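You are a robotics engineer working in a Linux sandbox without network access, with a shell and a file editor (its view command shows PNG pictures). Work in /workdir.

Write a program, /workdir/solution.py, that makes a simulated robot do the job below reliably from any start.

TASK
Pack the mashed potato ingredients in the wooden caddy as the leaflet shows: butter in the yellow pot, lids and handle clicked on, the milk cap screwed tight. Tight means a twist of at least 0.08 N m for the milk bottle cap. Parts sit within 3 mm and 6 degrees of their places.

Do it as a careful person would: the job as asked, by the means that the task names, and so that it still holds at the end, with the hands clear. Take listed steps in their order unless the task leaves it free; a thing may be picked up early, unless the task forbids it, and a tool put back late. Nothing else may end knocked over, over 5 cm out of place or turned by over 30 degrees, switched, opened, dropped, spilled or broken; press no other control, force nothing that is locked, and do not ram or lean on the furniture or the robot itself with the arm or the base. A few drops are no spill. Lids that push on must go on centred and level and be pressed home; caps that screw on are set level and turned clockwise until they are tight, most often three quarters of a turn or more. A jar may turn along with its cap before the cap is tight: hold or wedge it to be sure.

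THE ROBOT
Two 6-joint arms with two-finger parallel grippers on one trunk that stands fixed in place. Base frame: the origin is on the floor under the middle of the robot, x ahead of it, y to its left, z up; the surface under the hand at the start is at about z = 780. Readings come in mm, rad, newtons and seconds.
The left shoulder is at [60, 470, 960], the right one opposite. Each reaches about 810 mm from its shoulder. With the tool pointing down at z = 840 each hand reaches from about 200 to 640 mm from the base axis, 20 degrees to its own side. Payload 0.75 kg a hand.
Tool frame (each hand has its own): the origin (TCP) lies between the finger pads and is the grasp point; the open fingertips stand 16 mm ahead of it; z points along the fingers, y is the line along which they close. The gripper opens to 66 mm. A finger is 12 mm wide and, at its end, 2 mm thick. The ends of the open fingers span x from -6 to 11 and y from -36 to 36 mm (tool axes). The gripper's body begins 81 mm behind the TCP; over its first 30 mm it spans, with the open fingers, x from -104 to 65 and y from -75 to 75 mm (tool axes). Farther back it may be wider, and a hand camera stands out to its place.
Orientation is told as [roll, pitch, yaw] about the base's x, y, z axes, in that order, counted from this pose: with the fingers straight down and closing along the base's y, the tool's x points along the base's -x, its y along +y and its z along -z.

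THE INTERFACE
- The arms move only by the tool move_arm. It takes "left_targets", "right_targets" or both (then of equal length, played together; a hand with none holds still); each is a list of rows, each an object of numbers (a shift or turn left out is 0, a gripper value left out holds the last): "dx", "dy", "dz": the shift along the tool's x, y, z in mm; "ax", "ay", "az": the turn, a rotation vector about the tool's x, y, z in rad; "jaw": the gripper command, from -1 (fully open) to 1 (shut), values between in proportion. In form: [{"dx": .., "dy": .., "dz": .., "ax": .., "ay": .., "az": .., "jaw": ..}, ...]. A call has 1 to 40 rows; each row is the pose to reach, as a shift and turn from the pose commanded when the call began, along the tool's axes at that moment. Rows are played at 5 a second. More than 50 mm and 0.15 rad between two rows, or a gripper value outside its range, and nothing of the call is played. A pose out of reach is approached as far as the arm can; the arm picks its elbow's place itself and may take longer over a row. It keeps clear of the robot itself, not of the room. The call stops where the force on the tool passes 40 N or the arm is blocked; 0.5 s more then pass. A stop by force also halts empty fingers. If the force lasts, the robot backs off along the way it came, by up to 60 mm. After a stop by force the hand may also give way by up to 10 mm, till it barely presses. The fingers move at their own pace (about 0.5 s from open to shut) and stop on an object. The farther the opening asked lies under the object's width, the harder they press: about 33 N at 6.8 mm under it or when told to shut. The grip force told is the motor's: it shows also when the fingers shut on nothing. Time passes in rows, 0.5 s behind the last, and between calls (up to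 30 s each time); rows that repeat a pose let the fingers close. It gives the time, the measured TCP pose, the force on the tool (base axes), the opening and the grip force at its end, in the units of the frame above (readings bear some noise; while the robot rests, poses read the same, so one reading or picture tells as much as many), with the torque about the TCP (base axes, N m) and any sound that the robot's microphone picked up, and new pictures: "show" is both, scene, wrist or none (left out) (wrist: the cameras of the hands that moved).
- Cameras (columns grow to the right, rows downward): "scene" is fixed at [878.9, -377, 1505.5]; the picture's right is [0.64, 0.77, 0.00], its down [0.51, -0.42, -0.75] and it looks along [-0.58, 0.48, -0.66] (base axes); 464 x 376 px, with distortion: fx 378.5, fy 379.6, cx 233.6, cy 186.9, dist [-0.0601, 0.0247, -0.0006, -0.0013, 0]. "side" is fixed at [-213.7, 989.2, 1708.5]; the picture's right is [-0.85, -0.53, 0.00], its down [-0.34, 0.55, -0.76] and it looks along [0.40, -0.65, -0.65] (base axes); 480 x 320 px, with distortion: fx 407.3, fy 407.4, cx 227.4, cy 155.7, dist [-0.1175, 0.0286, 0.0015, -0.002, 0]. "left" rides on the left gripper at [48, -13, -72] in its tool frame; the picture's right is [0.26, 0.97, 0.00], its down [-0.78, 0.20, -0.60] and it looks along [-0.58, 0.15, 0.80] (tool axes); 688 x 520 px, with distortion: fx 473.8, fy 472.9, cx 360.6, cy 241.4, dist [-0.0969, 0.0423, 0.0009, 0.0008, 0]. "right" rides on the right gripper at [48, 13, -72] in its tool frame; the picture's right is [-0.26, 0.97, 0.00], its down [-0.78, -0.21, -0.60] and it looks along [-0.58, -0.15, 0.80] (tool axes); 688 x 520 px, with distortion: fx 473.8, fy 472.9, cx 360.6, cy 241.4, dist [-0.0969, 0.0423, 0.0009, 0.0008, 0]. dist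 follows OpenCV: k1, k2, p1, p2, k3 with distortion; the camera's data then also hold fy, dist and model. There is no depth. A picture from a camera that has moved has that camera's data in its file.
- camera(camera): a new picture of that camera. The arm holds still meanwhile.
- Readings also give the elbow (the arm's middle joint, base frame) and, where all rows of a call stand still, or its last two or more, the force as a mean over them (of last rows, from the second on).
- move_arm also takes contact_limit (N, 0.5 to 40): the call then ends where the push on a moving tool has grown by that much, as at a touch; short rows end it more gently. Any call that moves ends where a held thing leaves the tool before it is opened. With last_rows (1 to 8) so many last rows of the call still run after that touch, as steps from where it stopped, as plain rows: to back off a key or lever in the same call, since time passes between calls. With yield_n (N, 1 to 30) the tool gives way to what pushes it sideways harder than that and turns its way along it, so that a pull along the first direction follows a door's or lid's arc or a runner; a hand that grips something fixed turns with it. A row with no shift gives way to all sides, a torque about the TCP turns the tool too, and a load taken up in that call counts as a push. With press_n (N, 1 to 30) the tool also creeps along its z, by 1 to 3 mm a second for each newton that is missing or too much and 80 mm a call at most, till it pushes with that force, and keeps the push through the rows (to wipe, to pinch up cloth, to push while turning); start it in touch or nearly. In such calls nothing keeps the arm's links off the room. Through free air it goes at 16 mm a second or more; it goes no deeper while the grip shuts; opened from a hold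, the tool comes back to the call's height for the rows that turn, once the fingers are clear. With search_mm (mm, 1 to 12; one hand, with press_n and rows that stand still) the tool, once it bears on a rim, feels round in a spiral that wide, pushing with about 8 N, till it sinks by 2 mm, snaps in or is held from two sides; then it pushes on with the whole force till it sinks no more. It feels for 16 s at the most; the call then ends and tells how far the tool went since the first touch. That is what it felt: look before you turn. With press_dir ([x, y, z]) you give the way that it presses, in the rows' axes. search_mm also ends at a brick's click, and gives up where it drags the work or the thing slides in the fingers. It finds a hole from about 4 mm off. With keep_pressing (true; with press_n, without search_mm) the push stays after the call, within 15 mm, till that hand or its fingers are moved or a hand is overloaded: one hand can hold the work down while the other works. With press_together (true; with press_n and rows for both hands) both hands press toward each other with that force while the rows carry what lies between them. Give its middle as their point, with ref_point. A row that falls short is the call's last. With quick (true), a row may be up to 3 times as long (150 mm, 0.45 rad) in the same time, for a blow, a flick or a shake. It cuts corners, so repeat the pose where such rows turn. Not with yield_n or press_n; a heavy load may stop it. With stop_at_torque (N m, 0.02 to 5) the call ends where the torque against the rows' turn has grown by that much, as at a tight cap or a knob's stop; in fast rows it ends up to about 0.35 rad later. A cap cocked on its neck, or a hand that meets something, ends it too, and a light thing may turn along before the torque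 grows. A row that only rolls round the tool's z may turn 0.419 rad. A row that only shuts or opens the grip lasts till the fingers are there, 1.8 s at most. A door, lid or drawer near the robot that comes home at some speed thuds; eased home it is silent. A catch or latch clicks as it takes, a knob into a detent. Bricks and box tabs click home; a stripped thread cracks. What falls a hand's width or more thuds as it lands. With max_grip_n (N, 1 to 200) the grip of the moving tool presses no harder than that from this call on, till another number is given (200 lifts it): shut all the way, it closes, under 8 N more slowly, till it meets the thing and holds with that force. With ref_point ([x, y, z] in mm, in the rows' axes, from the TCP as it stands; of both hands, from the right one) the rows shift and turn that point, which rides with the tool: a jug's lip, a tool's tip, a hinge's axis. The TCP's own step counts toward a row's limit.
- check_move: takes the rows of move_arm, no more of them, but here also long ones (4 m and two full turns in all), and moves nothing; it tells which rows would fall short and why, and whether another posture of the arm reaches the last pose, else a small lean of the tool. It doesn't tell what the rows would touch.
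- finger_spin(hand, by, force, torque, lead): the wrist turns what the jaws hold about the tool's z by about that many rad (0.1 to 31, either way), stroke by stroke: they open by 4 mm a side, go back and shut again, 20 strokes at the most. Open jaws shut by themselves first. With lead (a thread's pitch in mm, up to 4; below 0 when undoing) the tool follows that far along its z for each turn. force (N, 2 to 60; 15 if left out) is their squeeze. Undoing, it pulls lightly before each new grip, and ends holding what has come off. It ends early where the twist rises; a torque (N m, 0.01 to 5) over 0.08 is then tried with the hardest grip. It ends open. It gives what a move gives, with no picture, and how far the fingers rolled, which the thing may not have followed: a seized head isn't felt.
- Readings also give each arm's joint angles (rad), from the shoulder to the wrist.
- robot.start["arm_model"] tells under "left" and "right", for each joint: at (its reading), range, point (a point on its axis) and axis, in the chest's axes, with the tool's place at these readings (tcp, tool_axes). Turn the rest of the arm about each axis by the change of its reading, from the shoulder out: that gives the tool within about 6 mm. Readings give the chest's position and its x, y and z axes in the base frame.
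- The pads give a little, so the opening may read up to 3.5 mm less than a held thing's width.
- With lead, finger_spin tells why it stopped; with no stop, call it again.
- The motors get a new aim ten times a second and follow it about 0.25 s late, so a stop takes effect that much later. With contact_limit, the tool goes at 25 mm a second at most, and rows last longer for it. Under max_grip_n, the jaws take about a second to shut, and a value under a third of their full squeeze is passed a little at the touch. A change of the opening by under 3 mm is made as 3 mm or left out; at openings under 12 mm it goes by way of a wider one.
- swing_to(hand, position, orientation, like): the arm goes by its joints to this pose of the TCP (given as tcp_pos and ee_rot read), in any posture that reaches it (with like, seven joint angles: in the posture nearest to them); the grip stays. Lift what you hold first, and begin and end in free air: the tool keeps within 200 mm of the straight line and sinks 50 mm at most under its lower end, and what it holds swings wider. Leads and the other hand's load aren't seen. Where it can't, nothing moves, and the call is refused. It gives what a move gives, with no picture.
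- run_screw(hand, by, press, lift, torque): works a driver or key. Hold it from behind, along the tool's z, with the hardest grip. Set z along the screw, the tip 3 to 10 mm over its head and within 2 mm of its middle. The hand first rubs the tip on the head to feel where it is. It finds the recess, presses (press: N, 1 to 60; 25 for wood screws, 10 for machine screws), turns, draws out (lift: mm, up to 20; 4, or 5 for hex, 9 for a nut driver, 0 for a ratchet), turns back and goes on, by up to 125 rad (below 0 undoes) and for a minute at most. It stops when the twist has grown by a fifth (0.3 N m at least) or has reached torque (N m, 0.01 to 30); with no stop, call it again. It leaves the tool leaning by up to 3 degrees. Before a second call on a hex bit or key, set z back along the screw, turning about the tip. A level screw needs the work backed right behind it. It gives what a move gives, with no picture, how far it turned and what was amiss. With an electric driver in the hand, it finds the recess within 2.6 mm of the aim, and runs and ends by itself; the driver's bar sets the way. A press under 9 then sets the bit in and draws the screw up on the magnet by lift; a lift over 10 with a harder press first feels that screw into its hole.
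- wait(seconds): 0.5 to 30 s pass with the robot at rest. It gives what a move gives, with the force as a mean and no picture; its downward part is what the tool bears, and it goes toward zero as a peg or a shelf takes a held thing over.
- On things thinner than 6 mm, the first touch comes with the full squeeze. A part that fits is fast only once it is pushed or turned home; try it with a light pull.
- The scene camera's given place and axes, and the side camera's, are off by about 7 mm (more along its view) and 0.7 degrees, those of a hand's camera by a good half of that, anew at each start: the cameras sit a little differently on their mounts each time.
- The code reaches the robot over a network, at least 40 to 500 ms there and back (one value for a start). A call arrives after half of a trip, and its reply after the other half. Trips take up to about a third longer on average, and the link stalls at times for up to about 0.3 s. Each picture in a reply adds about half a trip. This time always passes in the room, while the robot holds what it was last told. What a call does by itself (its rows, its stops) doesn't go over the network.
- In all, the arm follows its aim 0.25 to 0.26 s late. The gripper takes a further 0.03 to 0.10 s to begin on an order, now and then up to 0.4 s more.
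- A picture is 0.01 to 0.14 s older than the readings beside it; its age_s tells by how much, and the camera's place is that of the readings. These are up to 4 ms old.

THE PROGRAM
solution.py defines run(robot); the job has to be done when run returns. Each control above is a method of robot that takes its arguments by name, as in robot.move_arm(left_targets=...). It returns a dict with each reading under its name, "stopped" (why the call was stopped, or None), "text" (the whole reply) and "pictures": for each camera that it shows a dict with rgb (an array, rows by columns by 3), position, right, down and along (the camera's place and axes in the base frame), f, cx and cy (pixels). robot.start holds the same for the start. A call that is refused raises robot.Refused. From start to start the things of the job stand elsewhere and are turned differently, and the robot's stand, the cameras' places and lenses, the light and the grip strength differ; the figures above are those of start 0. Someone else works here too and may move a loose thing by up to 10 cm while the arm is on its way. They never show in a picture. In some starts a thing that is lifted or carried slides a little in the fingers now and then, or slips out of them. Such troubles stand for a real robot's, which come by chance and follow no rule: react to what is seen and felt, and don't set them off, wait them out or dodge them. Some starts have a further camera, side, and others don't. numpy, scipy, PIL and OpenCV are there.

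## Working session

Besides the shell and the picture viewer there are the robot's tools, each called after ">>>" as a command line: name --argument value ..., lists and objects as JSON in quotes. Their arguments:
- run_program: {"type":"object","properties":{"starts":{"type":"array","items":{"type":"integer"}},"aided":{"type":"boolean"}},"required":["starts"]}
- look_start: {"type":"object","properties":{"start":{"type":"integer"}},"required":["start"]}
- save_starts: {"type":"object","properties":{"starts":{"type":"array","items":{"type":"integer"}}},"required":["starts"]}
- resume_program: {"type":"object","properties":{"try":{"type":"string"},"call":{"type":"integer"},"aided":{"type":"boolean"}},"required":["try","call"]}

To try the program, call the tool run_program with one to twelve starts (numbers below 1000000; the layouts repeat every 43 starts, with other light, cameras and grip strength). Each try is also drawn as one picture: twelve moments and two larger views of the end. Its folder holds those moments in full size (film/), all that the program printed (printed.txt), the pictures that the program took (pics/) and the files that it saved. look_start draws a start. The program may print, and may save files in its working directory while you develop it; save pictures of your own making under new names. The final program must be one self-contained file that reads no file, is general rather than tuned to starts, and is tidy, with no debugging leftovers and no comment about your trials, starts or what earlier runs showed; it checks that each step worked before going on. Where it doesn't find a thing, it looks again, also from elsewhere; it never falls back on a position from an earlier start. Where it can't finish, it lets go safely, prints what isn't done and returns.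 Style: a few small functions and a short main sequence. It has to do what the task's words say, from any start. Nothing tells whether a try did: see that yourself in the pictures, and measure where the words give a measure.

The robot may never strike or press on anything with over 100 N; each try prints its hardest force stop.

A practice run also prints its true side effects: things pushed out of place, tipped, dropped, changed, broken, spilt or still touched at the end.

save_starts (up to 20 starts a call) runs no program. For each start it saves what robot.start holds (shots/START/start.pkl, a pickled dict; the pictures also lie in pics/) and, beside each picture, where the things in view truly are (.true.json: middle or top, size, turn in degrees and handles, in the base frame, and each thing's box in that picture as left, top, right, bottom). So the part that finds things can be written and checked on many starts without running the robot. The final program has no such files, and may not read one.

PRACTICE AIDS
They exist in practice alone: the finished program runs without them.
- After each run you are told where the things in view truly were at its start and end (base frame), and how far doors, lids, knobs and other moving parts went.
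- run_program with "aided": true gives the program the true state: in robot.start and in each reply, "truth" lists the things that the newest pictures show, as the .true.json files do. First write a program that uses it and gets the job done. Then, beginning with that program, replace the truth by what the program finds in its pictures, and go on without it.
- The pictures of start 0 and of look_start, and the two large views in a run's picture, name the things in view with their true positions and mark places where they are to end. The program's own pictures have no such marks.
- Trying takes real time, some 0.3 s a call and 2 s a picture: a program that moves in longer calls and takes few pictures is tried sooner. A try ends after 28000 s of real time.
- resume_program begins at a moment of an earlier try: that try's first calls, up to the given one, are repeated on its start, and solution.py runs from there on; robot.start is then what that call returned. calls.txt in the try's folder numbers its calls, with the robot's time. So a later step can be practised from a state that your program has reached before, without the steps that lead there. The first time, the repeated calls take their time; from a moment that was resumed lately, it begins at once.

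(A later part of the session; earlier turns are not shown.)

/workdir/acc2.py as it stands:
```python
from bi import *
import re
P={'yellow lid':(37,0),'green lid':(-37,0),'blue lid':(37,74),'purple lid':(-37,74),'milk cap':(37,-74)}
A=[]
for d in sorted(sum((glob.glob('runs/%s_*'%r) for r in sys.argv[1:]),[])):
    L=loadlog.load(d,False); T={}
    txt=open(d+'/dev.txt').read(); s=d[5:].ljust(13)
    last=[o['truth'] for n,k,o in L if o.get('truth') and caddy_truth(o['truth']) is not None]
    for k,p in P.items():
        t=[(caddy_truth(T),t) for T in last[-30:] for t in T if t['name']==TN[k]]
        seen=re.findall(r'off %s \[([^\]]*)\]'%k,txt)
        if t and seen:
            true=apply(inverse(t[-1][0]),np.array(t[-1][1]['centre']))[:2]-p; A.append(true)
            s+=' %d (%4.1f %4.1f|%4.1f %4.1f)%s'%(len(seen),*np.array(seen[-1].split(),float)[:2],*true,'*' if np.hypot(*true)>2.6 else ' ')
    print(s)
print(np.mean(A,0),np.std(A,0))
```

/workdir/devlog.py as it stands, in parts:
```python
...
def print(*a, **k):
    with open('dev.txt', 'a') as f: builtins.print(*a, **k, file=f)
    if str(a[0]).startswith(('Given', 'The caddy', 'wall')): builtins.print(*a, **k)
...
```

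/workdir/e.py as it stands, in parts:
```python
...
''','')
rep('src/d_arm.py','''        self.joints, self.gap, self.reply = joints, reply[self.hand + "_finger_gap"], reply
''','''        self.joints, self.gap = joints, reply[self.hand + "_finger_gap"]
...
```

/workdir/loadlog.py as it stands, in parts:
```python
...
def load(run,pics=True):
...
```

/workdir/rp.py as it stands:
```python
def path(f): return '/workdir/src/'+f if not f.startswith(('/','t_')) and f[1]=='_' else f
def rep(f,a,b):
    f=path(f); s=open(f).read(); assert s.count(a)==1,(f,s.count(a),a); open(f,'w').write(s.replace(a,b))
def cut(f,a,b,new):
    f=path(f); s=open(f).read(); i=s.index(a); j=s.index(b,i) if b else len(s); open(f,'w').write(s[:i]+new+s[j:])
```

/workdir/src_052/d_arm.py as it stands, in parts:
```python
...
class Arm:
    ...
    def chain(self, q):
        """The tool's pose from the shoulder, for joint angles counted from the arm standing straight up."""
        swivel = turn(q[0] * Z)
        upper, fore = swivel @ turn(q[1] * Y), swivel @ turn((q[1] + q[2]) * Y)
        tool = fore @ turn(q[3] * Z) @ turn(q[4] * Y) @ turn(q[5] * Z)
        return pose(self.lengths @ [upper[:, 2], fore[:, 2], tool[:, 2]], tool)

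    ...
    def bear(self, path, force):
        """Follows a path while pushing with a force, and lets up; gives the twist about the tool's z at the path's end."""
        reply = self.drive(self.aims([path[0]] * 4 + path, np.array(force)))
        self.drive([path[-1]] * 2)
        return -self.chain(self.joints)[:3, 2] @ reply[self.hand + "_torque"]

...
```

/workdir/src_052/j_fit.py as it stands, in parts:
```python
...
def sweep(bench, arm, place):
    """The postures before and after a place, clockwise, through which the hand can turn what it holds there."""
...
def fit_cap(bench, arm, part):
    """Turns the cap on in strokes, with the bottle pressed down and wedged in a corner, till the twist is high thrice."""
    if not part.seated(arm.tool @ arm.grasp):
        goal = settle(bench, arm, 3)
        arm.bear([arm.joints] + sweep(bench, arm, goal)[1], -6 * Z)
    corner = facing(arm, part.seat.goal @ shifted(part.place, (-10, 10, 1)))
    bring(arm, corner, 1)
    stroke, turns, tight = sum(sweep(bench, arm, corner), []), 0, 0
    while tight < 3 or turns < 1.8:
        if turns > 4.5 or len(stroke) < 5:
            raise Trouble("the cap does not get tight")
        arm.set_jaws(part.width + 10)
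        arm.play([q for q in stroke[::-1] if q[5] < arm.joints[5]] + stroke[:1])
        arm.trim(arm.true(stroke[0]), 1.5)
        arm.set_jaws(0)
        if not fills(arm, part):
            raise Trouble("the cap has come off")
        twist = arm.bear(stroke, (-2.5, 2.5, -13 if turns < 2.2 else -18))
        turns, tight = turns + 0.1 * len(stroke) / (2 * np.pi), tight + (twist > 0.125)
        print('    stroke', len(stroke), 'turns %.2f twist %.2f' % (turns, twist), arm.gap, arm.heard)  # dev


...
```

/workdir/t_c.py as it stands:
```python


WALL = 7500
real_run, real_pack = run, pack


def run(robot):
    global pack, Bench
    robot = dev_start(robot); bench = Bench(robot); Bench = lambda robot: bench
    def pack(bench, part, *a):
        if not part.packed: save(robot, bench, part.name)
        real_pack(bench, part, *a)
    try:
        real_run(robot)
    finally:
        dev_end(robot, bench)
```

```bash
cd /workdir; python3 acc2.py 055; grep -H "Trying again" runs/055*/dev.txt | cut -c6-; ls runs/055_start106; cat runs/055_start106/printed.txt | tail -5; tail -3 runs/055_start106/calls.txt | cut -c1-300
```

```text
055_start100  5 (-0.4  0.1|-0.3 -0.3)  3 (-1.1  1.1|-1.3  1.0)  3 (-0.8  0.2|-1.0 -0.3)  3 ( 0.5  0.3| 1.0 -0.0)  4 ( 1.0 -0.3| 0.4 -0.3) 
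055_start101  3 (-0.2 -0.3| 0.3 -1.0)  3 (-1.1 -0.9|-0.7 -1.7)  3 (-1.2 -0.6|-0.4 -1.0)  3 (-0.8 -0.1|-0.4 -0.7)  3 ( 0.8  0.8| 0.1  1.0) 
055_start106  3 (-0.8  1.2| 0.3  0.3)  3 (-0.3  0.1| 0.3 -0.4)  3 (-1.9  0.9|-0.4  0.4)  3 (-1.1 -0.8|-0.4 -1.3)  3 ( 0.3  1.0| 0.1  0.3) 
055_start107  3 (-0.7 -1.7|-0.4 -2.3)  3 (-0.5 -0.1|-0.4 -1.0)  3 (-0.1  0.1| 1.0 -0.3)  3 (-0.5 -0.2| 0.9 -1.0)  3 ( 0.5  1.0| 0.4  0.7) 
055_start117  3 (-1.0 -0.5|-0.0 -0.8)  3 ( 0.2  0.2|-0.0  0.1)  3 ( 1.0  0.2| 1.9 -0.8)  3 (-0.4 -0.6|-0.2 -0.9)  3 (-0.0 -0.1| 0.1  0.2) 
055_start120  3 ( 0.6 -0.8| 0.0  0.3)  3 (-0.5 -0.9| 0.0 -1.7)  4 (-1.1  0.5|-1.0  0.3)  3 (-1.5  0.6|-1.0  0.3)  3 ( 0.1 -0.8| 0.0 -0.7) 
055_start129  3 (-1.0  0.6|-0.7 -0.0)  3 (-0.3 -0.3| 0.3 -0.3)  3 (-0.5 -0.1| 0.1 -1.0)  3 (-0.9  0.0| 0.0 -0.3)  3 ( 1.2 -1.3| 0.7 -2.0) 
055_start132  3 (-0.1  0.5| 0.7  0.3)  3 (-0.3  0.4|-0.3  0.7)  3 ( 0.2  0.0|-0.0 -0.6)  3 (-0.7 -0.7|-1.1 -1.3)  3 (-0.8 -1.0|-1.6 -1.6) 
055_start136  3 (-0.6  0.2| 0.3 -0.3)  4 (-0.6 -0.4|-0.7 -1.0)  3 (-0.7 -0.1|-1.4 -0.3)  3 (-0.8 -0.3|-0.4 -1.0)  4 ( 1.1 -0.8| 1.0 -0.3) 
055_start138  3 (-0.3 -1.4|-0.0 -0.6)  3 (-1.4 -0.2|-1.0 -0.3)  3 ( 0.3  1.2| 1.3  0.3)  3 (-0.1  0.2| 0.3 -0.3)  3 (-0.1 -0.5|-0.3  0.3) 
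055_start142  3 (-0.3 -1.3| 0.0 -0.3)  3 ( 0.2 -0.0|-0.0 -0.7)  3 ( 1.4 -1.8| 0.6 -1.3)  3 (-0.3  0.0|-0.4  0.4)  5 (-0.2  0.9|-0.5  0.7) 
055_start161  3 ( 0.0  0.1|-0.7  0.0)  3 (-0.7  0.5|-0.7  0.3)  3 (-0.8  0.4|-0.4  1.0)  3 (-0.6 -0.5|-0.4 -0.7)  3 ( 0.3  0.3| 0.0  0.0) 
[-0.11 -0.36] [0.66 0.75]
055_start100/dev.txt:Trying again: the blue pot is not where it was, or out of reach
055_start107/dev.txt:Trying again: the yellow lid is not where it was, or out of reach
055_start120/dev.txt:Trying again: the milk bottle is not where it was, or out of reach
055_start138/dev.txt:Trying again: the milk cap is not where it was, or out of reach
055_start161/dev.txt:Trying again: the blue pot is not where it was, or out of reach
055_start161/dev.txt:Trying again: the cap does not get tight
calls.txt
ck_blue_lid_370.pkl
ck_blue_pot_261.pkl
ck_butter_300.pkl
ck_green_lid_348.pkl
ck_green_pot_239.pkl
ck_handle_651.pkl
ck_left_short_divider_114.pkl
ck_long_divider_64.pkl
ck_milk_bottle_426.pkl
ck_milk_cap_447.pkl
ck_pepper_537.pkl
ck_pepper_top_602.pkl
ck_purple_lid_402.pkl
ck_purple_pot_279.pkl
ck_right_short_divider_167.pkl
ck_salt_510.pkl
ck_salt_top_564.pkl
ck_yellow_lid_319.pkl
ck_yellow_pot_217.pkl
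dev.txt
film
film.png
log.pkl
pics
printed.txt
solution.py
views.pkl
The caddy is packed.
wall 3386 waited 2930 cpu 192 MB 302 calls 704
702 1898.2 s move_arm
703 1899.1 s move_arm
704 1905.3 s move_arm
```

```bash
cd /workdir && sed -n '/^milk cap/,/^salt /p' runs/055_start161/dev.txt | cut -c1-150 | grep -v "track caddy" | head -120
```

```text
milk cap right True cost 0.05 tilt 5 t1378 call 490
    held milk cap q0.91 n46 [-0.6 -0.2 0.4 -0.2 0.4 0.0]
    spot milk bottle q0.78 n58 [0.2 -0.2 -0.0 0.1 -0.1 -0.0]
    at 14 [-0.7 0.1 13.1 0.0 0.1 0.0] F [-0.5 -1.1 -1.7] gap 33.2 
    at -1 [1.1 0.4 1.5 0.2 0.1 -0.0] F [-0.9 -0.6 0.1] gap 33.2 
    at 1 [1.8 -0.2 2.7 0.3 -0.2 -0.0] F [1.5 0.9 0.8] gap 33.2 
    stroke 23 turns 0.37 twist 0.06 33.6 
    stroke 23 turns 0.73 twist 0.01 33.6 
    stroke 23 turns 1.10 twist 0.02 33.6 
    stroke 23 turns 1.46 twist 0.10 33.2 
    stroke 23 turns 1.83 twist 0.04 33.6 
    stroke 23 turns 2.20 twist 0.07 34.0 
    stroke 23 turns 2.56 twist 0.11 34.0 
    stroke 23 turns 2.93 twist 0.12 33.6 
    stroke 23 turns 3.29 twist 0.15 33.2 
    stroke 23 turns 3.66 twist 0.12 32.8 
    stroke 23 turns 4.03 twist 0.07 32.8 
    stroke 23 turns 4.39 twist 0.10 33.2 
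    stroke 23 turns 4.76 twist 0.14 33.2 
Trying again: the cap does not get tight
    spot milk cap q0.93 n58 [1.7 1.3 1.4 -0.0 -0.0 0.0]
    grip [-0.1 -0.3 0.5 0.0 -0.1 0.0] F [1.8 -3.2 0.4] gap 48.8 
milk cap left True cost 0.02 tilt 5 t1722 call 606
    at 1 [-0.2 -0.1 -0.8 -0.0 0.3 -0.0] F [0.8 -3.2 -2.5] gap 33.2 
    stroke 26 turns 0.41 twist 0.13 32.8 
    stroke 26 turns 0.83 twist 0.11 33.6 
    stroke 26 turns 1.24 twist 0.10 34.0 
    stroke 26 turns 1.66 twist 0.20 33.6 
    stroke 26 turns 2.07 twist 0.15 33.2 
    at 2 [0.2 -0.4 0.5 -0.1 -0.1 0.0] F [3.4 -7.1 3.8] gap 33.2 
    spot milk cap q0.92 n57 [0.1 0.8 -0.2 0.0 -0.0 0.0]
    off milk cap [0.3 0.4 -0.2]
    TRUE milk cap [37.7 -73.7 86.0 101.0] tilt 0
    spot salt q0.82 n102 [-0.7 -0.3 0.5 -0.0 -0.0 -0.0]
    grip [-0.2 -0.2 -0.7 0.1 -0.0 0.0] F [2.8 2.2 0.8] gap 42.0 
salt right True cost 0.01 tilt 0 t1863 call 655
```

```bash
cd /workdir && for d in runs/055*; do echo $d $(grep stroke $d/dev.txt | awk '{print $2"/"$4"/"$6}' | tail -7); done
```

```text
runs/055_start100 26/2.07/0.10 26/2.48/0.15 26/2.90/0.09 26/3.31/0.07 26/3.72/0.12 26/4.14/0.14 26/4.55/0.13
runs/055_start101 26/1.24/0.02 26/1.66/0.10 26/2.07/0.12 26/2.48/0.11 26/2.90/0.14 26/3.31/0.13 26/3.72/0.15
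runs/055_start106 26/0.41/0.05 26/0.83/0.03 26/1.24/0.02 26/1.66/0.17 26/2.07/0.16 26/2.48/0.19
runs/055_start107 19/0.30/0.01 19/0.60/0.01 19/0.91/0.04 19/1.21/0.02 19/1.51/0.19 19/1.81/0.21 19/2.12/0.14
runs/055_start117 26/0.41/0.04 26/0.83/0.06 26/1.24/0.00 26/1.66/0.20 26/2.07/0.21 26/2.48/0.21
runs/055_start120 13/0.62/0.07 13/0.83/0.14 13/1.03/0.06 13/1.24/0.23 13/1.45/0.11 13/1.66/0.23 13/1.86/0.16
runs/055_start129 17/0.54/-0.00 17/0.81/0.03 17/1.08/0.03 17/1.35/0.04 17/1.62/0.16 17/1.89/0.18 17/2.16/0.22
runs/055_start132 13/0.62/0.03 13/0.83/0.06 13/1.03/0.04 13/1.24/0.00 13/1.45/0.14 13/1.66/0.16 13/1.86/0.13
runs/055_start136 26/0.41/0.05 26/0.83/0.01 26/1.24/0.04 26/1.66/0.13 26/2.07/0.14 26/2.48/0.14
runs/055_start138 13/0.62/0.17 13/0.83/0.09 13/1.03/0.12 13/1.24/0.16 13/1.45/0.24 13/1.66/0.18 13/1.86/0.16
runs/055_start142 20/0.32/-0.00 20/0.64/0.01 20/0.95/-0.00 20/1.27/0.00 20/1.59/0.16 20/1.91/0.15 20/2.23/0.18
runs/055_start161 23/4.39/0.10 23/4.76/0.14 26/0.41/0.13 26/0.83/0.11 26/1.24/0.10 26/1.66/0.20 26/2.07/0.15
```

```bash
cd /workdir && cat > cp.py <<'E'
import sys,glob,re,numpy as np,loadlog
np.set_printoptions(suppress=True,precision=1,linewidth=200)
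from scipy.spatial.transform import Rotation as Ro
for d in sorted(sum((glob.glob('runs/%s*'%r) for r in sys.argv[1:]),[])):
    L=loadlog.load(d,False)
    a=int(re.findall(r'_(\d+)\.pkl',glob.glob(d+'/ck_milk_cap_*')[0])[0]); b=min(int(re.findall(r'_(\d+)\.pkl',f)[0]) for f in glob.glob(d+'/ck_salt_[0-9]*'))
    out=[]
    for k in range(a,b):
        n,kw,o=L[k]
        for h in ('left','right'):
            rows=kw.get(h+'_targets')
            if rows and len(rows)>12 and rows[-1].get('az',0)>0.6 and abs(rows[-1]['dz'])<40 and o[h+'_finger_gap']<36 and np.hypot(rows[-1]['dx'],rows[-1]['dy'])<40:
                z=(Ro.from_euler('xyz',o[h+'_ee_rot']).as_matrix()@np.diag([-1,1,-1.]))[:,2]
                out.append('%s[%.0f %.0f %.0f|%.2f]'%(h[0],*o[h+'_force'],-z@o[h+'_torque']))
    print(d[5:],' '.join(out))
E
python3 cp.py 055
```

```text
055_start100 r[3 5 9|-0.01] r[5 3 8|0.04] r[4 2 9|0.00] r[6 3 8|0.02] r[4 2 9|0.11] r[3 0 10|0.10] r[2 3 10|0.15] r[4 0 14|0.09] r[5 3 12|0.07] r[4 4 11|0.12] r[4 0 13|0.14] r[5 3 11|0.13]
055_start101 r[5 4 6|-0.00] r[6 5 7|0.03] r[4 0 10|0.03] r[5 4 10|0.02] r[4 0 10|0.10] r[3 1 12|0.12] r[4 2 7|0.11] r[4 2 14|0.14] r[3 2 12|0.13] r[4 3 13|0.15]
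055_start106 r[-5 -4 10|0.01] r[-4 -9 15|0.05] r[-1 -5 14|0.03] r[-3 -8 14|0.02] r[-3 -8 14|0.17] r[-1 -6 14|0.16] r[-4 -9 16|0.19]
055_start107 r[-3 -5 9|0.01] r[-1 -6 16|0.02] r[-0 -6 16|0.01] r[-1 -5 18|0.04] r[2 -2 19|0.02] r[-1 -7 16|0.19] r[1 -4 18|0.21] r[-2 -9 15|0.14]
055_start117 r[1 -0 10|0.06] r[-1 -5 15|0.04] r[3 3 16|0.06] r[3 -2 20|0.00] r[-2 -4 13|0.20] r[2 -1 18|0.21] r[-1 -6 15|0.21]
055_start120 r[-5 -6 9|0.11] r[-4 -7 16|0.13] r[-5 -9 16|0.07] r[-5 -8 16|0.14] r[-4 -7 16|0.06] r[-4 -7 17|0.23] r[-4 -10 16|0.11] r[-6 -10 16|0.23] r[-2 -7 15|0.16]
055_start129 r[-2 -7 7|-0.04] r[-1 -7 16|0.06] r[-3 -11 17|-0.00] r[-2 -10 16|0.03] r[-2 -8 15|0.03] r[-3 -12 16|0.04] r[-1 -9 14|0.16] r[-0 -10 16|0.18] r[-1 -10 16|0.22]
055_start132 r[-7 -6 9|0.06] r[-3 -6 15|-0.02] r[-6 -8 16|0.02] r[-4 -6 16|0.03] r[-6 -8 17|0.06] r[-5 -8 15|0.04] r[-5 -8 16|0.00] r[-6 -7 16|0.14] r[-1 -4 17|0.16] r[-5 -8 15|0.13]
055_start136 r[6 5 7|0.07] r[4 2 10|0.05] r[5 2 10|0.01] r[4 1 12|0.04] r[5 4 8|0.13] r[4 3 9|0.14] r[4 4 10|0.14]
055_start138 r[-4 -7 10|0.13]
055_start142 r[-4 -3 10|0.05] r[-3 -6 13|-0.00] r[-5 -6 16|0.01] r[-5 -6 17|-0.00] r[-2 -2 15|0.00] r[-7 -7 18|0.16] r[-4 -6 15|0.15] r[-7 -7 17|0.18]
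055_start161 r[4 4 5|0.03] r[7 7 8|0.06] r[4 2 7|0.00] r[4 2 10|0.02] r[6 5 10|0.10] r[1 -1 6|0.04] r[5 4 11|0.07] r[5 4 10|0.11] r[5 4 13|0.12] r[4 2 12|0.15] r[3 2 9|0.12] r[3 3 11|0.07] r[5 3 12|0.10] r[4 4 12|0.14] l[-2 1 13|0.13] l[-2 4 14|0.11] l[-3 4 13|0.10] l[-2 1 13|0.20] l[-3 3 13|0.15]
```

```bash
cd /workdir && python3 - <<'E'
from rp import *
rep('d_arm.py','''        """Follows a path while pushing with a force, and lets up; gives the twist about the tool's z at the path's end."""''','''        """Follows a path while pushing with a force, and lets up; gives the load and the twist felt at the path's end."""''')
rep('d_arm.py','''        return -self.chain(self.joints)[:3, 2] @ reply[self.hand + "_torque"]''','''        return reply[self.hand + "_force"][2], -self.chain(self.joints)[:3, 2] @ reply[self.hand + "_torque"]''')
rep('j_fit.py','''    stroke, turns, tight = sum(sweep(bench, arm, corner), []), 0, 0
''','''    stroke, turns, tight, push = sum(sweep(bench, arm, corner), []), 0, 0, 13
''')
rep('j_fit.py','''        twist = arm.bear(stroke, (-2.5, 2.5, -13 if turns < 2.2 else -18))
''','''        load, twist = arm.bear(stroke, (-2.5, 2.5, -push))
        push = np.clip(push + (16 - load) / 2, 13, 25)
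''')
rep('j_fit.py',"'turns %.2f twist %.2f' % (turns, twist)","'turns %.2f twist %.2f load %.0f next %.0f' % (turns, twist, load, push)")
E
./build.sh t_c.py; python3 - <<'E'
import glob,re,collections
used=collections.defaultdict(list)
for d in glob.glob('/workdir/runs/0[45]*'):
    r,s=re.findall(r'(\d+)_start(\d+)',d)[0]
    if int(r) in (40,41,42,43,44,45,46,55): used[int(s)%43].append(int(s))
print({k:used[k] for k in range(43)})
E
```

```text
2203 solution.py
{0: [129, 0], 1: [44, 1], 2: [2, 45], 3: [3, 132, 46], 4: [4, 47], 5: [48, 5], 6: [49], 7: [7, 50, 136], 8: [51, 8, 51], 9: [95, 52, 138, 9], 10: [10, 53, 10], 11: [11, 11, 11, 54], 12: [12, 55], 13: [56, 142, 13], 14: [100, 57], 15: [101, 15, 58], 16: [16, 59], 17: [17, 60, 17], 18: [61, 18, 61], 19: [62, 19, 19], 20: [106, 63, 20], 21: [107, 64, 21], 22: [22, 65], 23: [66, 23], 24: [24], 25: [25, 68], 26: [26], 27: [27], 28: [28], 29: [29, 29], 30: [30], 31: [117, 31], 32: [32, 161], 33: [33], 34: [34, 120], 35: [35], 36: [36], 37: [37], 38: [38], 39: [39], 40: [40], 41: [41], 42: []}
```

>>> run_program --starts '[143,144,110,112,113,114,116,119,121,122,123,135]' --aided true

```text
start 143: the program ran to its end; ended at 1948 s after 726 calls; force stops 0; side effects: none; picture: runs/056_start143/film.png
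truly, at the start (base frame, mm): long divider middle [460.0, -330.0, 811.0], turned -90.0 degrees; short divider middle [415.0, -330.0, 811.0], turned -90.0 degrees; short divider middle [370.0, -330.0, 811.0], turned -90.0 degrees; garlic pot middle [253.0, 325.0, 820.0], turned -90.0 degrees; celery leaves pot middle [253.0, 240.0, 820.0], turned -90.0 degrees; cream cheese pot middle [253.0, 155.0, 820.0], turned -90.0 degrees; butter pot middle [355.0, 337.0, 820.0], turned -53.0 degrees; butter cube middle [343.0, 240.0, 804.0], turned -78.0 degrees; small milk bottle middle [263.0, -245.0, 837.0], turned -90.0 degrees; salt shaker middle [308.0, -370.0, 823.0], turned -90.0 degrees; pepper shaker middle [348.0, -512.0, 811.0], turned -116.0 degrees; purple pot lid middle [433.0, 240.0, 798.0], turned -90.0 degrees; green pot lid middle [343.0, 155.0, 798.0], turned -90.0 degrees; blue pot lid middle [433.0, 325.0, 798.0], turned -90.0 degrees; yellow pot lid middle [433.0, 155.0, 798.0], turned -90.0 degrees; milk bottle cap middle [271.0, -501.0, 787.0], turned 51.0 degrees
truly, at the end (base frame, mm): long divider middle [312.0, -44.0, 817.0], turned -88.0 degrees; short divider middle [314.0, -82.0, 817.0], turned -178.0 degrees; short divider middle [311.0, -8.0, 817.0], turned -179.0 degrees; garlic pot middle [273.0, 28.0, 826.0], turned -100.0 degrees; celery leaves pot middle [276.0, -46.0, 826.0], turned -81.0 degrees; cream cheese pot middle [347.0, 30.0, 826.0], turned -68.0 degrees; butter pot middle [349.0, -43.0, 826.0], turned -89.0 degrees; butter cube middle [347.0, -40.0, 826.0], turned -59.0 degrees; small milk bottle middle [352.0, -118.0, 843.0], turned -34.0 degrees; salt shaker middle [277.0, -102.0, 829.0], turned -24.0 degrees;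 pepper shaker middle [278.0, -138.0, 829.0], turned -37.0 degrees; purple pot lid middle [273.0, 28.0, 853.0], turned -125.0 degrees; green pot lid middle [276.0, -46.0, 853.0], turned -100.0 degrees; blue pot lid middle [347.0, 30.0, 853.0], turned -132.0 degrees; yellow pot lid middle [349.0, -43.0, 853.0], turned -100.0 degrees; milk bottle cap middle [352.0, -118.0, 885.0], turned 27.0 degrees
The caddy is packed.
wall 3510 waited 3091 cpu 154 MB 296 calls 726

start 144: the program ran to its end; ended at 2001 s after 703 calls; force stops 0; side effects: none; picture: runs/056_start144/film.png
truly, at the start (base frame, mm): long divider middle [460.0, -330.0, 811.0], turned -90.0 degrees; short divider middle [415.0, -330.0, 811.0], turned -90.0 degrees; short divider middle [370.0, -330.0, 811.0], turned -90.0 degrees; garlic pot middle [274.0, 362.0, 820.0], turned 167.0 degrees; celery leaves pot middle [253.0, 240.0, 820.0], turned -90.0 degrees; cream cheese pot middle [253.0, 155.0, 820.0], turned -90.0 degrees; butter pot middle [343.0, 325.0, 820.0], turned -90.0 degrees; butter cube middle [343.0, 240.0, 804.0], turned -78.0 degrees; small milk bottle middle [263.0, -245.0, 837.0], turned -90.0 degrees; salt shaker middle [276.0, -522.0, 794.0], turned -177.0 degrees; pepper shaker middle [318.0, -515.0, 811.0], turned 160.0 degrees; purple pot lid middle [433.0, 240.0, 798.0], turned -90.0 degrees; green pot lid middle [343.0, 155.0, 798.0], turned -90.0 degrees; blue pot lid middle [423.0, 378.0, 796.0], turned 47.0 degrees; yellow pot lid middle [433.0, 155.0, 798.0], turned -90.0 degrees; milk bottle cap middle [248.0, -315.0, 799.0], turned -90.0 degrees
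truly, at the end (base frame, mm): long divider middle [311.0, -49.0, 817.0], turned -89.0 degrees; short divider middle [312.0, -86.0, 817.0], turned -179.0 degrees; short divider middle [311.0, -12.0, 817.0], turned -179.0 degrees; garlic pot middle [274.0, 23.0, 826.0], turned 157.0 degrees; celery leaves pot middle [274.0, -50.0, 826.0], turned -87.0 degrees; cream cheese pot middle [347.0, 25.0, 826.0], turned -80.0 degrees; butter pot middle [348.0, -49.0, 826.0], turned -119.0 degrees; butter cube middle [346.0, -46.0, 826.0], turned -59.0 degrees; small milk bottle middle [349.0, -123.0, 843.0], turned -100.0 degrees; salt shaker middle [275.0, -107.0, 829.0], turned 95.0 degrees; pepper shaker middle [276.0, -140.0, 829.0], turned -104.0 degrees; purple pot lid middle [274.0, 23.0, 853.0], turned -126.0 degrees; green pot lid middle [274.0, -50.0, 853.0], turned -92.0 degrees; blue pot lid middle [347.0, 25.0, 853.0], turned -56.0 degrees; yellow pot lid middle [348.0, -49.0, 853.0], turned -119.0 degrees; milk bottle cap middle [349.0, -123.0, 885.0], turned 73.0 degrees
The caddy is packed.
wall 3436 waited 2996 cpu 162 MB 296 calls 703

start 110: the program ran to its end; ended at 1943 s after 702 calls; force stops 0; side effects: none; picture: runs/056_start110/film.png
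truly, at the start (base frame, mm): long divider middle [610.0, -330.0, 811.0], turned -90.0 degrees; short divider middle [565.0, -330.0, 811.0], turned -90.0 degrees; short divider middle [520.0, -330.0, 811.0], turned -90.0 degrees; garlic pot middle [403.0, 325.0, 820.0], turned -90.0 degrees; celery leaves pot middle [403.0, 240.0, 820.0], turned -90.0 degrees; cream cheese pot middle [403.0, 155.0, 820.0], turned -90.0 degrees; butter pot middle [470.0, 332.0, 820.0], turned 168.0 degrees; butter cube middle [493.0, 240.0, 804.0], turned -78.0 degrees; small milk bottle middle [413.0, -245.0, 837.0], turned -90.0 degrees; salt shaker middle [458.0, -370.0, 823.0], turned -90.0 degrees; pepper shaker middle [450.0, -490.0, 811.0], turned 39.0 degrees; purple pot lid middle [583.0, 240.0, 798.0], turned -90.0 degrees; green pot lid middle [493.0, 155.0, 798.0], turned -90.0 degrees; blue pot lid middle [550.0, 332.0, 798.0], turned -96.0 degrees; yellow pot lid middle [583.0, 155.0, 798.0], turned -90.0 degrees; milk bottle cap middle [398.0, -315.0, 799.0], turned -90.0 degrees
truly, at the end (base frame, mm): long divider middle [463.0, -48.0, 817.0], turned -89.0 degrees; short divider middle [464.0, -85.0, 817.0], turned -179.0 degrees; short divider middle [463.0, -12.0, 817.0], turned -179.0 degrees; garlic pot middle [425.0, 25.0, 826.0], turned -113.0 degrees; celery leaves pot middle [427.0, -50.0, 826.0], turned -154.0 degrees; cream cheese pot middle [499.0, 26.0, 826.0], turned -117.0 degrees; butter pot middle [501.0, -49.0, 826.0], turned -110.0 degrees; butter cube middle [499.0, -47.0, 826.0], turned -74.0 degrees; small milk bottle middle [502.0, -123.0, 843.0], turned -93.0 degrees; salt shaker middle [428.0, -106.0, 829.0], turned -5.0 degrees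; pepper shaker middle [428.0, -142.0, 829.0], turned 121.0 degrees; purple pot lid middle [425.0, 25.0, 853.0], turned -107.0 degrees; green pot lid middle [427.0, -50.0, 853.0], turned -98.0 degrees; blue pot lid middle [499.0, 26.0, 853.0], turned -152.0 degrees; yellow pot lid middle [501.0, -49.0, 853.0], turned -124.0 degrees; milk bottle cap middle [502.0, -123.0, 885.0], turned 79.0 degrees
The caddy is packed.
wall 3426 waited 2881 cpu 195 MB 311 calls 702

start 112: the program ran to its end; ended at 2087 s after 796 calls; force stops 0; side effects: none; picture: runs/056_start112/film.png
truly, at the start (base frame, mm): long divider middle [610.0, -230.0, 811.0], turned -90.0 degrees; short divider middle [565.0, -230.0, 811.0], turned -90.0 degrees; short divider middle [520.0, -230.0, 811.0], turned -90.0 degrees; garlic pot middle [382.0, 451.0, 820.0], turned -144.0 degrees; celery leaves pot middle [403.0, 340.0, 820.0], turned -90.0 degrees; cream cheese pot middle [403.0, 255.0, 820.0], turned -90.0 degrees; butter pot middle [498.0, 446.0, 820.0], turned -75.0 degrees; butter cube middle [493.0, 340.0, 804.0], turned -78.0 degrees; small milk bottle middle [413.0, -145.0, 837.0], turned -90.0 degrees; salt shaker middle [458.0, -270.0, 823.0], turned -90.0 degrees; pepper shaker middle [458.0, -332.0, 823.0], turned -90.0 degrees; purple pot lid middle [583.0, 340.0, 798.0], turned -90.0 degrees; green pot lid middle [493.0, 255.0, 798.0], turned -90.0 degrees; blue pot lid middle [596.0, 479.0, 796.0], turned 163.0 degrees; yellow pot lid middle [583.0, 255.0, 798.0], turned -90.0 degrees; milk bottle cap middle [398.0, -215.0, 799.0], turned -90.0 degrees
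truly, at the end (base frame, mm): long divider middle [468.0, 50.0, 817.0], turned -89.0 degrees; short divider middle [469.0, 13.0, 817.0], turned -179.0 degrees; short divider middle [468.0, 87.0, 817.0], turned 1.0 degrees; garlic pot middle [431.0, 123.0, 826.0], turned 170.0 degrees; celery leaves pot middle [433.0, 49.0, 826.0], turned -111.0 degrees; cream cheese pot middle [505.0, 124.0, 826.0], turned -122.0 degrees; butter pot middle [505.0, 51.0, 826.0], turned -117.0 degrees; butter cube middle [508.0, 51.0, 826.0], turned -124.0 degrees; small milk bottle middle [506.0, -25.0, 843.0], turned 178.0 degrees; salt shaker middle [433.0, -7.0, 829.0], turned -36.0 degrees; pepper shaker middle [433.0, -43.0, 829.0], turned -35.0 degrees; purple pot lid middle [431.0, 123.0, 853.0], turned -126.0 degrees; green pot lid middle [433.0, 49.0, 853.0], turned -110.0 degrees; blue pot lid middle [505.0, 124.0, 853.0], turned 58.0 degrees; yellow pot lid middle [505.0, 51.0, 853.0], turned -116.0 degrees; milk bottle cap middle [506.0, -25.0, 885.0], turned 54.0 degrees
The caddy is packed.
wall 3581 waited 3037 cpu 192 MB 309 calls 796

start 113: the program ran to its end; ended at 2106 s after 809 calls; force stops 0; side effects: none; picture: runs/056_start113/film.png
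truly, at the start (base frame, mm): long divider middle [610.0, -180.0, 811.0], turned -90.0 degrees; short divider middle [565.0, -180.0, 811.0], turned -90.0 degrees; short divider middle [520.0, -180.0, 811.0], turned -90.0 degrees; garlic pot middle [400.0, 503.0, 820.0], turned 36.0 degrees; celery leaves pot middle [403.0, 390.0, 820.0], turned -90.0 degrees; cream cheese pot middle [403.0, 305.0, 820.0], turned -90.0 degrees; butter pot middle [488.0, 509.0, 820.0], turned 125.0 degrees; butter cube middle [493.0, 390.0, 804.0], turned -78.0 degrees; small milk bottle middle [413.0, -95.0, 837.0], turned -90.0 degrees; salt shaker middle [504.0, -68.0, 823.0], turned -34.0 degrees; pepper shaker middle [569.0, -376.0, 794.0], turned -177.0 degrees; purple pot lid middle [583.0, 390.0, 798.0], turned -90.0 degrees; green pot lid middle [493.0, 305.0, 798.0], turned -90.0 degrees; blue pot lid middle [583.0, 475.0, 798.0], turned -90.0 degrees; yellow pot lid middle [583.0, 305.0, 798.0], turned -90.0 degrees; milk bottle cap middle [398.0, -165.0, 799.0], turned -90.0 degrees
truly, at the end (base frame, mm): long divider middle [464.0, 102.0, 817.0], turned -89.0 degrees; short divider middle [466.0, 65.0, 817.0], turned -179.0 degrees; short divider middle [464.0, 139.0, 817.0], turned 1.0 degrees; garlic pot middle [427.0, 175.0, 826.0], turned -9.0 degrees; celery leaves pot middle [427.0, 101.0, 826.0], turned -126.0 degrees; cream cheese pot middle [501.0, 176.0, 826.0], turned -118.0 degrees; butter pot middle [502.0, 103.0, 826.0], turned 61.0 degrees; butter cube middle [501.0, 104.0, 826.0], turned -149.0 degrees; small milk bottle middle [504.0, 29.0, 843.0], turned 156.0 degrees; salt shaker middle [429.0, 45.0, 829.0], turned 1.0 degrees; pepper shaker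 middle [430.0, 11.0, 829.0], turned -53.0 degrees; purple pot lid middle [427.0, 175.0, 853.0], turned -132.0 degrees; green pot lid middle [427.0, 101.0, 853.0], turned -120.0 degrees; blue pot lid middle [501.0, 176.0, 853.0], turned -144.0 degrees; yellow pot lid middle [502.0, 103.0, 853.0], turned -111.0 degrees; milk bottle cap middle [504.0, 29.0, 885.0], turned -99.0 degrees
The caddy is packed.
wall 3708 waited 3136 cpu 223 MB 306 calls 809

start 114: the program ran to its end; ended at 2085 s after 706 calls; force stops 0; side effects: none; picture: runs/056_start114/film.png
truly, at the start (base frame, mm): long divider middle [510.0, -330.0, 811.0], turned -90.0 degrees; short divider middle [465.0, -330.0, 811.0], turned -90.0 degrees; short divider middle [420.0, -330.0, 811.0], turned -90.0 degrees; garlic pot middle [318.0, 348.0, 820.0], turned 44.0 degrees; celery leaves pot middle [303.0, 240.0, 820.0], turned -90.0 degrees; cream cheese pot middle [303.0, 155.0, 820.0], turned -90.0 degrees; butter pot middle [405.0, 338.0, 820.0], turned -11.0 degrees; butter cube middle [393.0, 240.0, 804.0], turned -78.0 degrees; small milk bottle middle [313.0, -245.0, 837.0], turned -90.0 degrees; salt shaker middle [404.0, -495.0, 811.0], turned 84.0 degrees; pepper shaker middle [358.0, -432.0, 823.0], turned -90.0 degrees; purple pot lid middle [483.0, 240.0, 798.0], turned -90.0 degrees; green pot lid middle [393.0, 155.0, 798.0], turned -90.0 degrees; blue pot lid middle [483.0, 325.0, 798.0], turned -90.0 degrees; yellow pot lid middle [483.0, 155.0, 798.0], turned -90.0 degrees; milk bottle cap middle [298.0, -508.0, 787.0], turned -126.0 degrees
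truly, at the end (base frame, mm): long divider middle [364.0, -45.0, 817.0], turned -89.0 degrees; short divider middle [366.0, -82.0, 817.0], turned -179.0 degrees; short divider middle [364.0, -9.0, 817.0], turned -179.0 degrees; garlic pot middle [327.0, 28.0, 826.0], turned 29.0 degrees; celery leaves pot middle [327.0, -47.0, 826.0], turned -76.0 degrees; cream cheese pot middle [400.0, 30.0, 826.0], turned -85.0 degrees; butter pot middle [403.0, -44.0, 826.0], turned -18.0 degrees; butter cube middle [401.0, -41.0, 826.0], turned -59.0 degrees; small milk bottle middle [403.0, -119.0, 843.0], turned -80.0 degrees; salt shaker middle [330.0, -103.0, 829.0], turned 178.0 degrees; pepper shaker middle [331.0, -138.0, 829.0], turned -22.0 degrees; purple pot lid middle [327.0, 28.0, 853.0], turned -112.0 degrees; green pot lid middle [327.0, -47.0, 853.0], turned -93.0 degrees; blue pot lid middle [400.0, 30.0, 853.0], turned -123.0 degrees; yellow pot lid middle [403.0, -44.0, 853.0], turned -71.0 degrees; milk bottle cap middle [403.0, -119.0, 885.0], turned 136.0 degrees
The caddy is packed.
wall 3705 waited 3195 cpu 187 MB 306 calls 706

start 116: the program ran to its end; ended at 1790 s after 670 calls; force stops 0; side effects: none; picture: runs/056_start116/film.png
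truly, at the start (base frame, mm): long divider middle [510.0, -330.0, 811.0], turned -90.0 degrees; short divider middle [465.0, -330.0, 811.0], turned -90.0 degrees; short divider middle [420.0, -330.0, 811.0], turned -90.0 degrees; garlic pot middle [274.0, 365.0, 820.0], turned -171.0 degrees; celery leaves pot middle [303.0, 240.0, 820.0], turned -90.0 degrees; cream cheese pot middle [303.0, 155.0, 820.0], turned -90.0 degrees; butter pot middle [393.0, 325.0, 820.0], turned -90.0 degrees; butter cube middle [393.0, 240.0, 804.0], turned -78.0 degrees; small milk bottle middle [313.0, -245.0, 837.0], turned -90.0 degrees; salt shaker middle [299.0, -511.0, 811.0], turned 73.0 degrees; pepper shaker middle [348.0, -523.0, 794.0], turned -2.0 degrees; purple pot lid middle [483.0, 240.0, 798.0], turned -90.0 degrees; green pot lid middle [393.0, 155.0, 798.0], turned -90.0 degrees; blue pot lid middle [464.0, 360.0, 798.0], turned -93.0 degrees; yellow pot lid middle [483.0, 155.0, 798.0], turned -90.0 degrees; milk bottle cap middle [298.0, -315.0, 799.0], turned -90.0 degrees
truly, at the end (base frame, mm): long divider middle [363.0, -46.0, 817.0], turned -89.0 degrees; short divider middle [365.0, -84.0, 817.0], turned -179.0 degrees; short divider middle [363.0, -10.0, 817.0], turned -179.0 degrees; garlic pot middle [326.0, 25.0, 826.0], turned 167.0 degrees; celery leaves pot middle [326.0, -48.0, 826.0], turned -135.0 degrees; cream cheese pot middle [399.0, 27.0, 826.0], turned -84.0 degrees; butter pot middle [400.0, -46.0, 826.0], turned -174.0 degrees; butter cube middle [399.0, -43.0, 826.0], turned -149.0 degrees; small milk bottle middle [402.0, -120.0, 843.0], turned -86.0 degrees; salt shaker middle [329.0, -104.0, 829.0], turned -180.0 degrees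; pepper shaker middle [329.0, -138.0, 829.0], turned 132.0 degrees; purple pot lid middle [326.0, 25.0, 853.0], turned -128.0 degrees; green pot lid middle [326.0, -48.0, 853.0], turned -95.0 degrees; blue pot lid middle [399.0, 27.0, 853.0], turned -142.0 degrees; yellow pot lid middle [400.0, -46.0, 853.0], turned -122.0 degrees; milk bottle cap middle [402.0, -120.0, 885.0], turned 98.0 degrees
The caddy is packed.
wall 3267 waited 2725 cpu 196 MB 309 calls 670

start 119: the program ran to its end; ended at 2080 s after 775 calls; force stops 0; side effects: none; picture: runs/056_start119/film.png
truly, at the start (base frame, mm): long divider middle [510.0, -280.0, 811.0], turned -90.0 degrees; short divider middle [465.0, -280.0, 811.0], turned -90.0 degrees; short divider middle [420.0, -280.0, 811.0], turned -90.0 degrees; garlic pot middle [271.0, 362.0, 820.0], turned 126.0 degrees; celery leaves pot middle [303.0, 290.0, 820.0], turned -90.0 degrees; cream cheese pot middle [303.0, 205.0, 820.0], turned -90.0 degrees; butter pot middle [390.0, 356.0, 820.0], turned -151.0 degrees; butter cube middle [393.0, 290.0, 804.0], turned -78.0 degrees; small milk bottle middle [313.0, -195.0, 837.0], turned -90.0 degrees; salt shaker middle [401.0, -478.0, 794.0], turned 173.0 degrees; pepper shaker middle [333.0, -467.0, 811.0], turned -117.0 degrees; purple pot lid middle [483.0, 290.0, 798.0], turned -90.0 degrees; green pot lid middle [393.0, 205.0, 798.0], turned -90.0 degrees; blue pot lid middle [483.0, 375.0, 798.0], turned -90.0 degrees; yellow pot lid middle [483.0, 205.0, 798.0], turned -90.0 degrees; milk bottle cap middle [260.0, -433.0, 794.0], turned 106.0 degrees
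truly, at the end (base frame, mm): long divider middle [363.0, 3.0, 817.0], turned -89.0 degrees; short divider middle [364.0, -34.0, 817.0], turned -179.0 degrees; short divider middle [363.0, 40.0, 817.0], turned -179.0 degrees; garlic pot middle [325.0, 75.0, 826.0], turned 106.0 degrees; celery leaves pot middle [326.0, 2.0, 826.0], turned -94.0 degrees; cream cheese pot middle [400.0, 77.0, 826.0], turned -90.0 degrees; butter pot middle [400.0, 4.0, 826.0], turned 178.0 degrees; butter cube middle [399.0, 7.0, 826.0], turned -149.0 degrees; small milk bottle middle [402.0, -72.0, 843.0], turned -108.0 degrees; salt shaker middle [327.0, -54.0, 829.0], turned -41.0 degrees; pepper shaker middle [328.0, -89.0, 829.0], turned -29.0 degrees; purple pot lid middle [325.0, 75.0, 853.0], turned -119.0 degrees; green pot lid middle [326.0, 2.0, 853.0], turned -83.0 degrees; blue pot lid middle [400.0, 77.0, 853.0], turned -121.0 degrees; yellow pot lid middle [400.0, 4.0, 853.0], turned -113.0 degrees; milk bottle cap middle [402.0, -72.0, 885.0], turned -11.0 degrees
The caddy is packed.
wall 3744 waited 3185 cpu 201 MB 309 calls 775

start 121: the program ran to its end; ended at 1757 s after 688 calls; force stops 0; side effects: none; picture: runs/056_start121/film.png
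truly, at the start (base frame, mm): long divider middle [610.0, -330.0, 811.0], turned -90.0 degrees; short divider middle [565.0, -330.0, 811.0], turned -90.0 degrees; short divider middle [520.0, -330.0, 811.0], turned -90.0 degrees; garlic pot middle [372.0, 387.0, 815.0], turned -165.0 degrees; celery leaves pot middle [403.0, 240.0, 820.0], turned -90.0 degrees; cream cheese pot middle [403.0, 155.0, 820.0], turned -90.0 degrees; butter pot middle [473.0, 386.0, 815.0], turned -110.0 degrees; butter cube middle [505.0, 277.0, 804.0], turned -11.0 degrees; small milk bottle middle [413.0, -245.0, 837.0], turned -90.0 degrees; salt shaker middle [578.0, -221.0, 823.0], turned -10.0 degrees; pepper shaker middle [524.0, -487.0, 811.0], turned -172.0 degrees; purple pot lid middle [583.0, 240.0, 798.0], turned -90.0 degrees; green pot lid middle [493.0, 155.0, 798.0], turned -90.0 degrees; blue pot lid middle [575.0, 378.0, 796.0], turned 21.0 degrees; yellow pot lid middle [583.0, 155.0, 798.0], turned -90.0 degrees; milk bottle cap middle [398.0, -315.0, 799.0], turned -90.0 degrees
truly, at the end (base frame, mm): long divider middle [463.0, -46.0, 817.0], turned -89.0 degrees; short divider middle [464.0, -83.0, 817.0], turned -179.0 degrees; short divider middle [463.0, -10.0, 817.0], turned -179.0 degrees; garlic pot middle [426.0, 27.0, 826.0], turned 93.0 degrees; celery leaves pot middle [426.0, -47.0, 826.0], turned -52.0 degrees; cream cheese pot middle [499.0, 28.0, 826.0], turned -109.0 degrees; butter pot middle [500.0, -45.0, 826.0], turned 132.0 degrees; butter cube middle [498.0, -45.0, 826.0], turned 45.0 degrees; small milk bottle middle [502.0, -120.0, 843.0], turned -103.0 degrees; salt shaker middle [427.0, -104.0, 829.0], turned 35.0 degrees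; pepper shaker middle [428.0, -138.0, 829.0], turned -96.0 degrees; purple pot lid middle [426.0, 27.0, 853.0], turned -103.0 degrees; green pot lid middle [426.0, -47.0, 853.0], turned -72.0 degrees; blue pot lid middle [499.0, 28.0, 853.0], turned -81.0 degrees; yellow pot lid middle [500.0, -45.0, 853.0], turned -96.0 degrees; milk bottle cap middle [502.0, -120.0, 885.0], turned 73.0 degrees
The caddy is packed.
wall 3112 waited 2648 cpu 164 MB 305 calls 688

start 122: the program ran to its end; ended at 2161 s after 807 calls; force stops 0; side effects: none; picture: runs/056_start122/film.png
truly, at the start (base frame, mm): long divider middle [560.0, -180.0, 811.0], turned -90.0 degrees; short divider middle [515.0, -180.0, 811.0], turned -90.0 degrees; short divider middle [470.0, -180.0, 811.0], turned -90.0 degrees; garlic pot middle [373.0, 480.0, 820.0], turned 165.0 degrees; celery leaves pot middle [353.0, 390.0, 820.0], turned -90.0 degrees; cream cheese pot middle [353.0, 305.0, 820.0], turned -90.0 degrees; butter pot middle [458.0, 517.0, 820.0], turned -30.0 degrees; butter cube middle [443.0, 390.0, 804.0], turned -78.0 degrees; small milk bottle middle [408.0, -348.0, 825.0], turned -130.0 degrees; salt shaker middle [408.0, -220.0, 823.0], turned -90.0 degrees; pepper shaker middle [327.0, -342.0, 811.0], turned -66.0 degrees; purple pot lid middle [533.0, 390.0, 798.0], turned -90.0 degrees; green pot lid middle [443.0, 305.0, 798.0], turned -90.0 degrees; blue pot lid middle [533.0, 475.0, 798.0], turned -90.0 degrees; yellow pot lid middle [533.0, 305.0, 798.0], turned -90.0 degrees; milk bottle cap middle [348.0, -165.0, 799.0], turned -90.0 degrees
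truly, at the end (base frame, mm): long divider middle [416.0, 105.0, 817.0], turned -91.0 degrees; short divider middle [417.0, 68.0, 817.0], turned 180.0 degrees; short divider middle [417.0, 141.0, 817.0], turned 0.0 degrees; garlic pot middle [380.0, 178.0, 826.0], turned 123.0 degrees; celery leaves pot middle [379.0, 104.0, 826.0], turned -125.0 degrees; cream cheese pot middle [454.0, 178.0, 826.0], turned -116.0 degrees; butter pot middle [454.0, 106.0, 826.0], turned -101.0 degrees; butter cube middle [454.0, 109.0, 826.0], turned 177.0 degrees; small milk bottle middle [452.0, 31.0, 843.0], turned 24.0 degrees; salt shaker middle [380.0, 49.0, 829.0], turned -48.0 degrees; pepper shaker middle [380.0, 14.0, 829.0], turned -48.0 degrees; purple pot lid middle [380.0, 178.0, 853.0], turned -122.0 degrees; green pot lid middle [379.0, 104.0, 853.0], turned -132.0 degrees; blue pot lid middle [454.0, 178.0, 853.0], turned -132.0 degrees; yellow pot lid middle [454.0, 106.0, 853.0], turned -113.0 degrees; milk bottle cap middle [452.0, 31.0, 885.0], turned -51.0 degrees
The caddy is packed.
wall 3854 waited 3253 cpu 218 MB 307 calls 807

start 123: the program ran to its end; ended at 1973 s after 734 calls; force stops 0; side effects: none; picture: runs/056_start123/film.png
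truly, at the start (base frame, mm): long divider middle [510.0, -230.0, 811.0], turned -90.0 degrees; short divider middle [465.0, -230.0, 811.0], turned -90.0 degrees; short divider middle [420.0, -230.0, 811.0], turned -90.0 degrees; garlic pot middle [280.0, 443.0, 820.0], turned 135.0 degrees; celery leaves pot middle [303.0, 340.0, 820.0], turned -90.0 degrees; cream cheese pot middle [303.0, 255.0, 820.0], turned -90.0 degrees; butter pot middle [393.0, 458.0, 820.0], turned -59.0 degrees; butter cube middle [393.0, 340.0, 804.0], turned -78.0 degrees; small milk bottle middle [313.0, -145.0, 837.0], turned -90.0 degrees; salt shaker middle [301.0, -424.0, 811.0], turned 37.0 degrees; pepper shaker middle [358.0, -332.0, 823.0], turned -90.0 degrees; purple pot lid middle [483.0, 340.0, 798.0], turned -90.0 degrees; green pot lid middle [393.0, 255.0, 798.0], turned -90.0 degrees; blue pot lid middle [496.0, 477.0, 796.0], turned 97.0 degrees; yellow pot lid middle [483.0, 255.0, 798.0], turned -90.0 degrees; milk bottle cap middle [376.0, -380.0, 795.0], turned 0.0 degrees
truly, at the end (base frame, mm): long divider middle [363.0, 54.0, 817.0], turned -89.0 degrees; short divider middle [364.0, 17.0, 817.0], turned -179.0 degrees; short divider middle [362.0, 91.0, 817.0], turned 1.0 degrees; garlic pot middle [325.0, 127.0, 826.0], turned 97.0 degrees; celery leaves pot middle [325.0, 53.0, 826.0], turned -112.0 degrees; cream cheese pot middle [399.0, 128.0, 826.0], turned -98.0 degrees; butter pot middle [400.0, 55.0, 826.0], turned -103.0 degrees; butter cube middle [400.0, 60.0, 826.0], turned -175.0 degrees; small milk bottle middle [402.0, -21.0, 843.0], turned -80.0 degrees; salt shaker middle [328.0, -5.0, 829.0], turned 119.0 degrees; pepper shaker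 middle [329.0, -38.0, 829.0], turned -37.0 degrees; purple pot lid middle [325.0, 127.0, 853.0], turned -116.0 degrees; green pot lid middle [325.0, 53.0, 853.0], turned -143.0 degrees; blue pot lid middle [399.0, 128.0, 853.0], turned -8.0 degrees; yellow pot lid middle [400.0, 55.0, 853.0], turned -106.0 degrees; milk bottle cap middle [402.0, -21.0, 885.0], turned -81.0 degrees
The caddy is packed.
wall 3604 waited 2988 cpu 251 MB 311 calls 734

start 135: the program ran to its end; ended at 1885 s after 715 calls; force stops 0; side effects: none; picture: runs/056_start135/film.png
truly, at the start (base frame, mm): long divider middle [560.0, -330.0, 811.0], turned -90.0 degrees; short divider middle [515.0, -330.0, 811.0], turned -90.0 degrees; short divider middle [470.0, -330.0, 811.0], turned -90.0 degrees; garlic pot middle [344.0, 320.0, 820.0], turned -33.0 degrees; celery leaves pot middle [353.0, 240.0, 820.0], turned -90.0 degrees; cream cheese pot middle [353.0, 155.0, 820.0], turned -90.0 degrees; butter pot middle [455.0, 351.0, 820.0], turned 156.0 degrees; butter cube middle [443.0, 240.0, 804.0], turned -78.0 degrees; small milk bottle middle [363.0, -245.0, 837.0], turned -90.0 degrees; salt shaker middle [408.0, -370.0, 823.0], turned -90.0 degrees; pepper shaker middle [408.0, -432.0, 823.0], turned -90.0 degrees; purple pot lid middle [533.0, 240.0, 798.0], turned -90.0 degrees; green pot lid middle [443.0, 155.0, 798.0], turned -90.0 degrees; blue pot lid middle [533.0, 325.0, 798.0], turned -90.0 degrees; yellow pot lid middle [533.0, 155.0, 798.0], turned -90.0 degrees; milk bottle cap middle [348.0, -315.0, 799.0], turned -90.0 degrees
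truly, at the end (base frame, mm): long divider middle [411.0, -49.0, 817.0], turned -90.0 degrees; short divider middle [412.0, -86.0, 817.0], turned -180.0 degrees; short divider middle [412.0, -12.0, 817.0], turned -180.0 degrees; garlic pot middle [375.0, 25.0, 826.0], turned -58.0 degrees; celery leaves pot middle [375.0, -50.0, 826.0], turned -137.0 degrees; cream cheese pot middle [448.0, 24.0, 826.0], turned -83.0 degrees; butter pot middle [448.0, -48.0, 826.0], turned 84.0 degrees; butter cube middle [446.0, -47.0, 826.0], turned -60.0 degrees; small milk bottle middle [450.0, -122.0, 843.0], turned -15.0 degrees; salt shaker middle [376.0, -106.0, 829.0], turned -19.0 degrees; pepper shaker middle [375.0, -140.0, 829.0], turned -12.0 degrees; purple pot lid middle [375.0, 25.0, 853.0], turned -126.0 degrees; green pot lid middle [375.0, -50.0, 853.0], turned -96.0 degrees; blue pot lid middle [448.0, 24.0, 853.0], turned -119.0 degrees; yellow pot lid middle [448.0, -48.0, 853.0], turned -101.0 degrees; milk bottle cap middle [450.0, -122.0, 885.0], turned 158.0 degrees
The caddy is packed.
wall 3345 waited 2838 cpu 172 MB 303 calls 715
```

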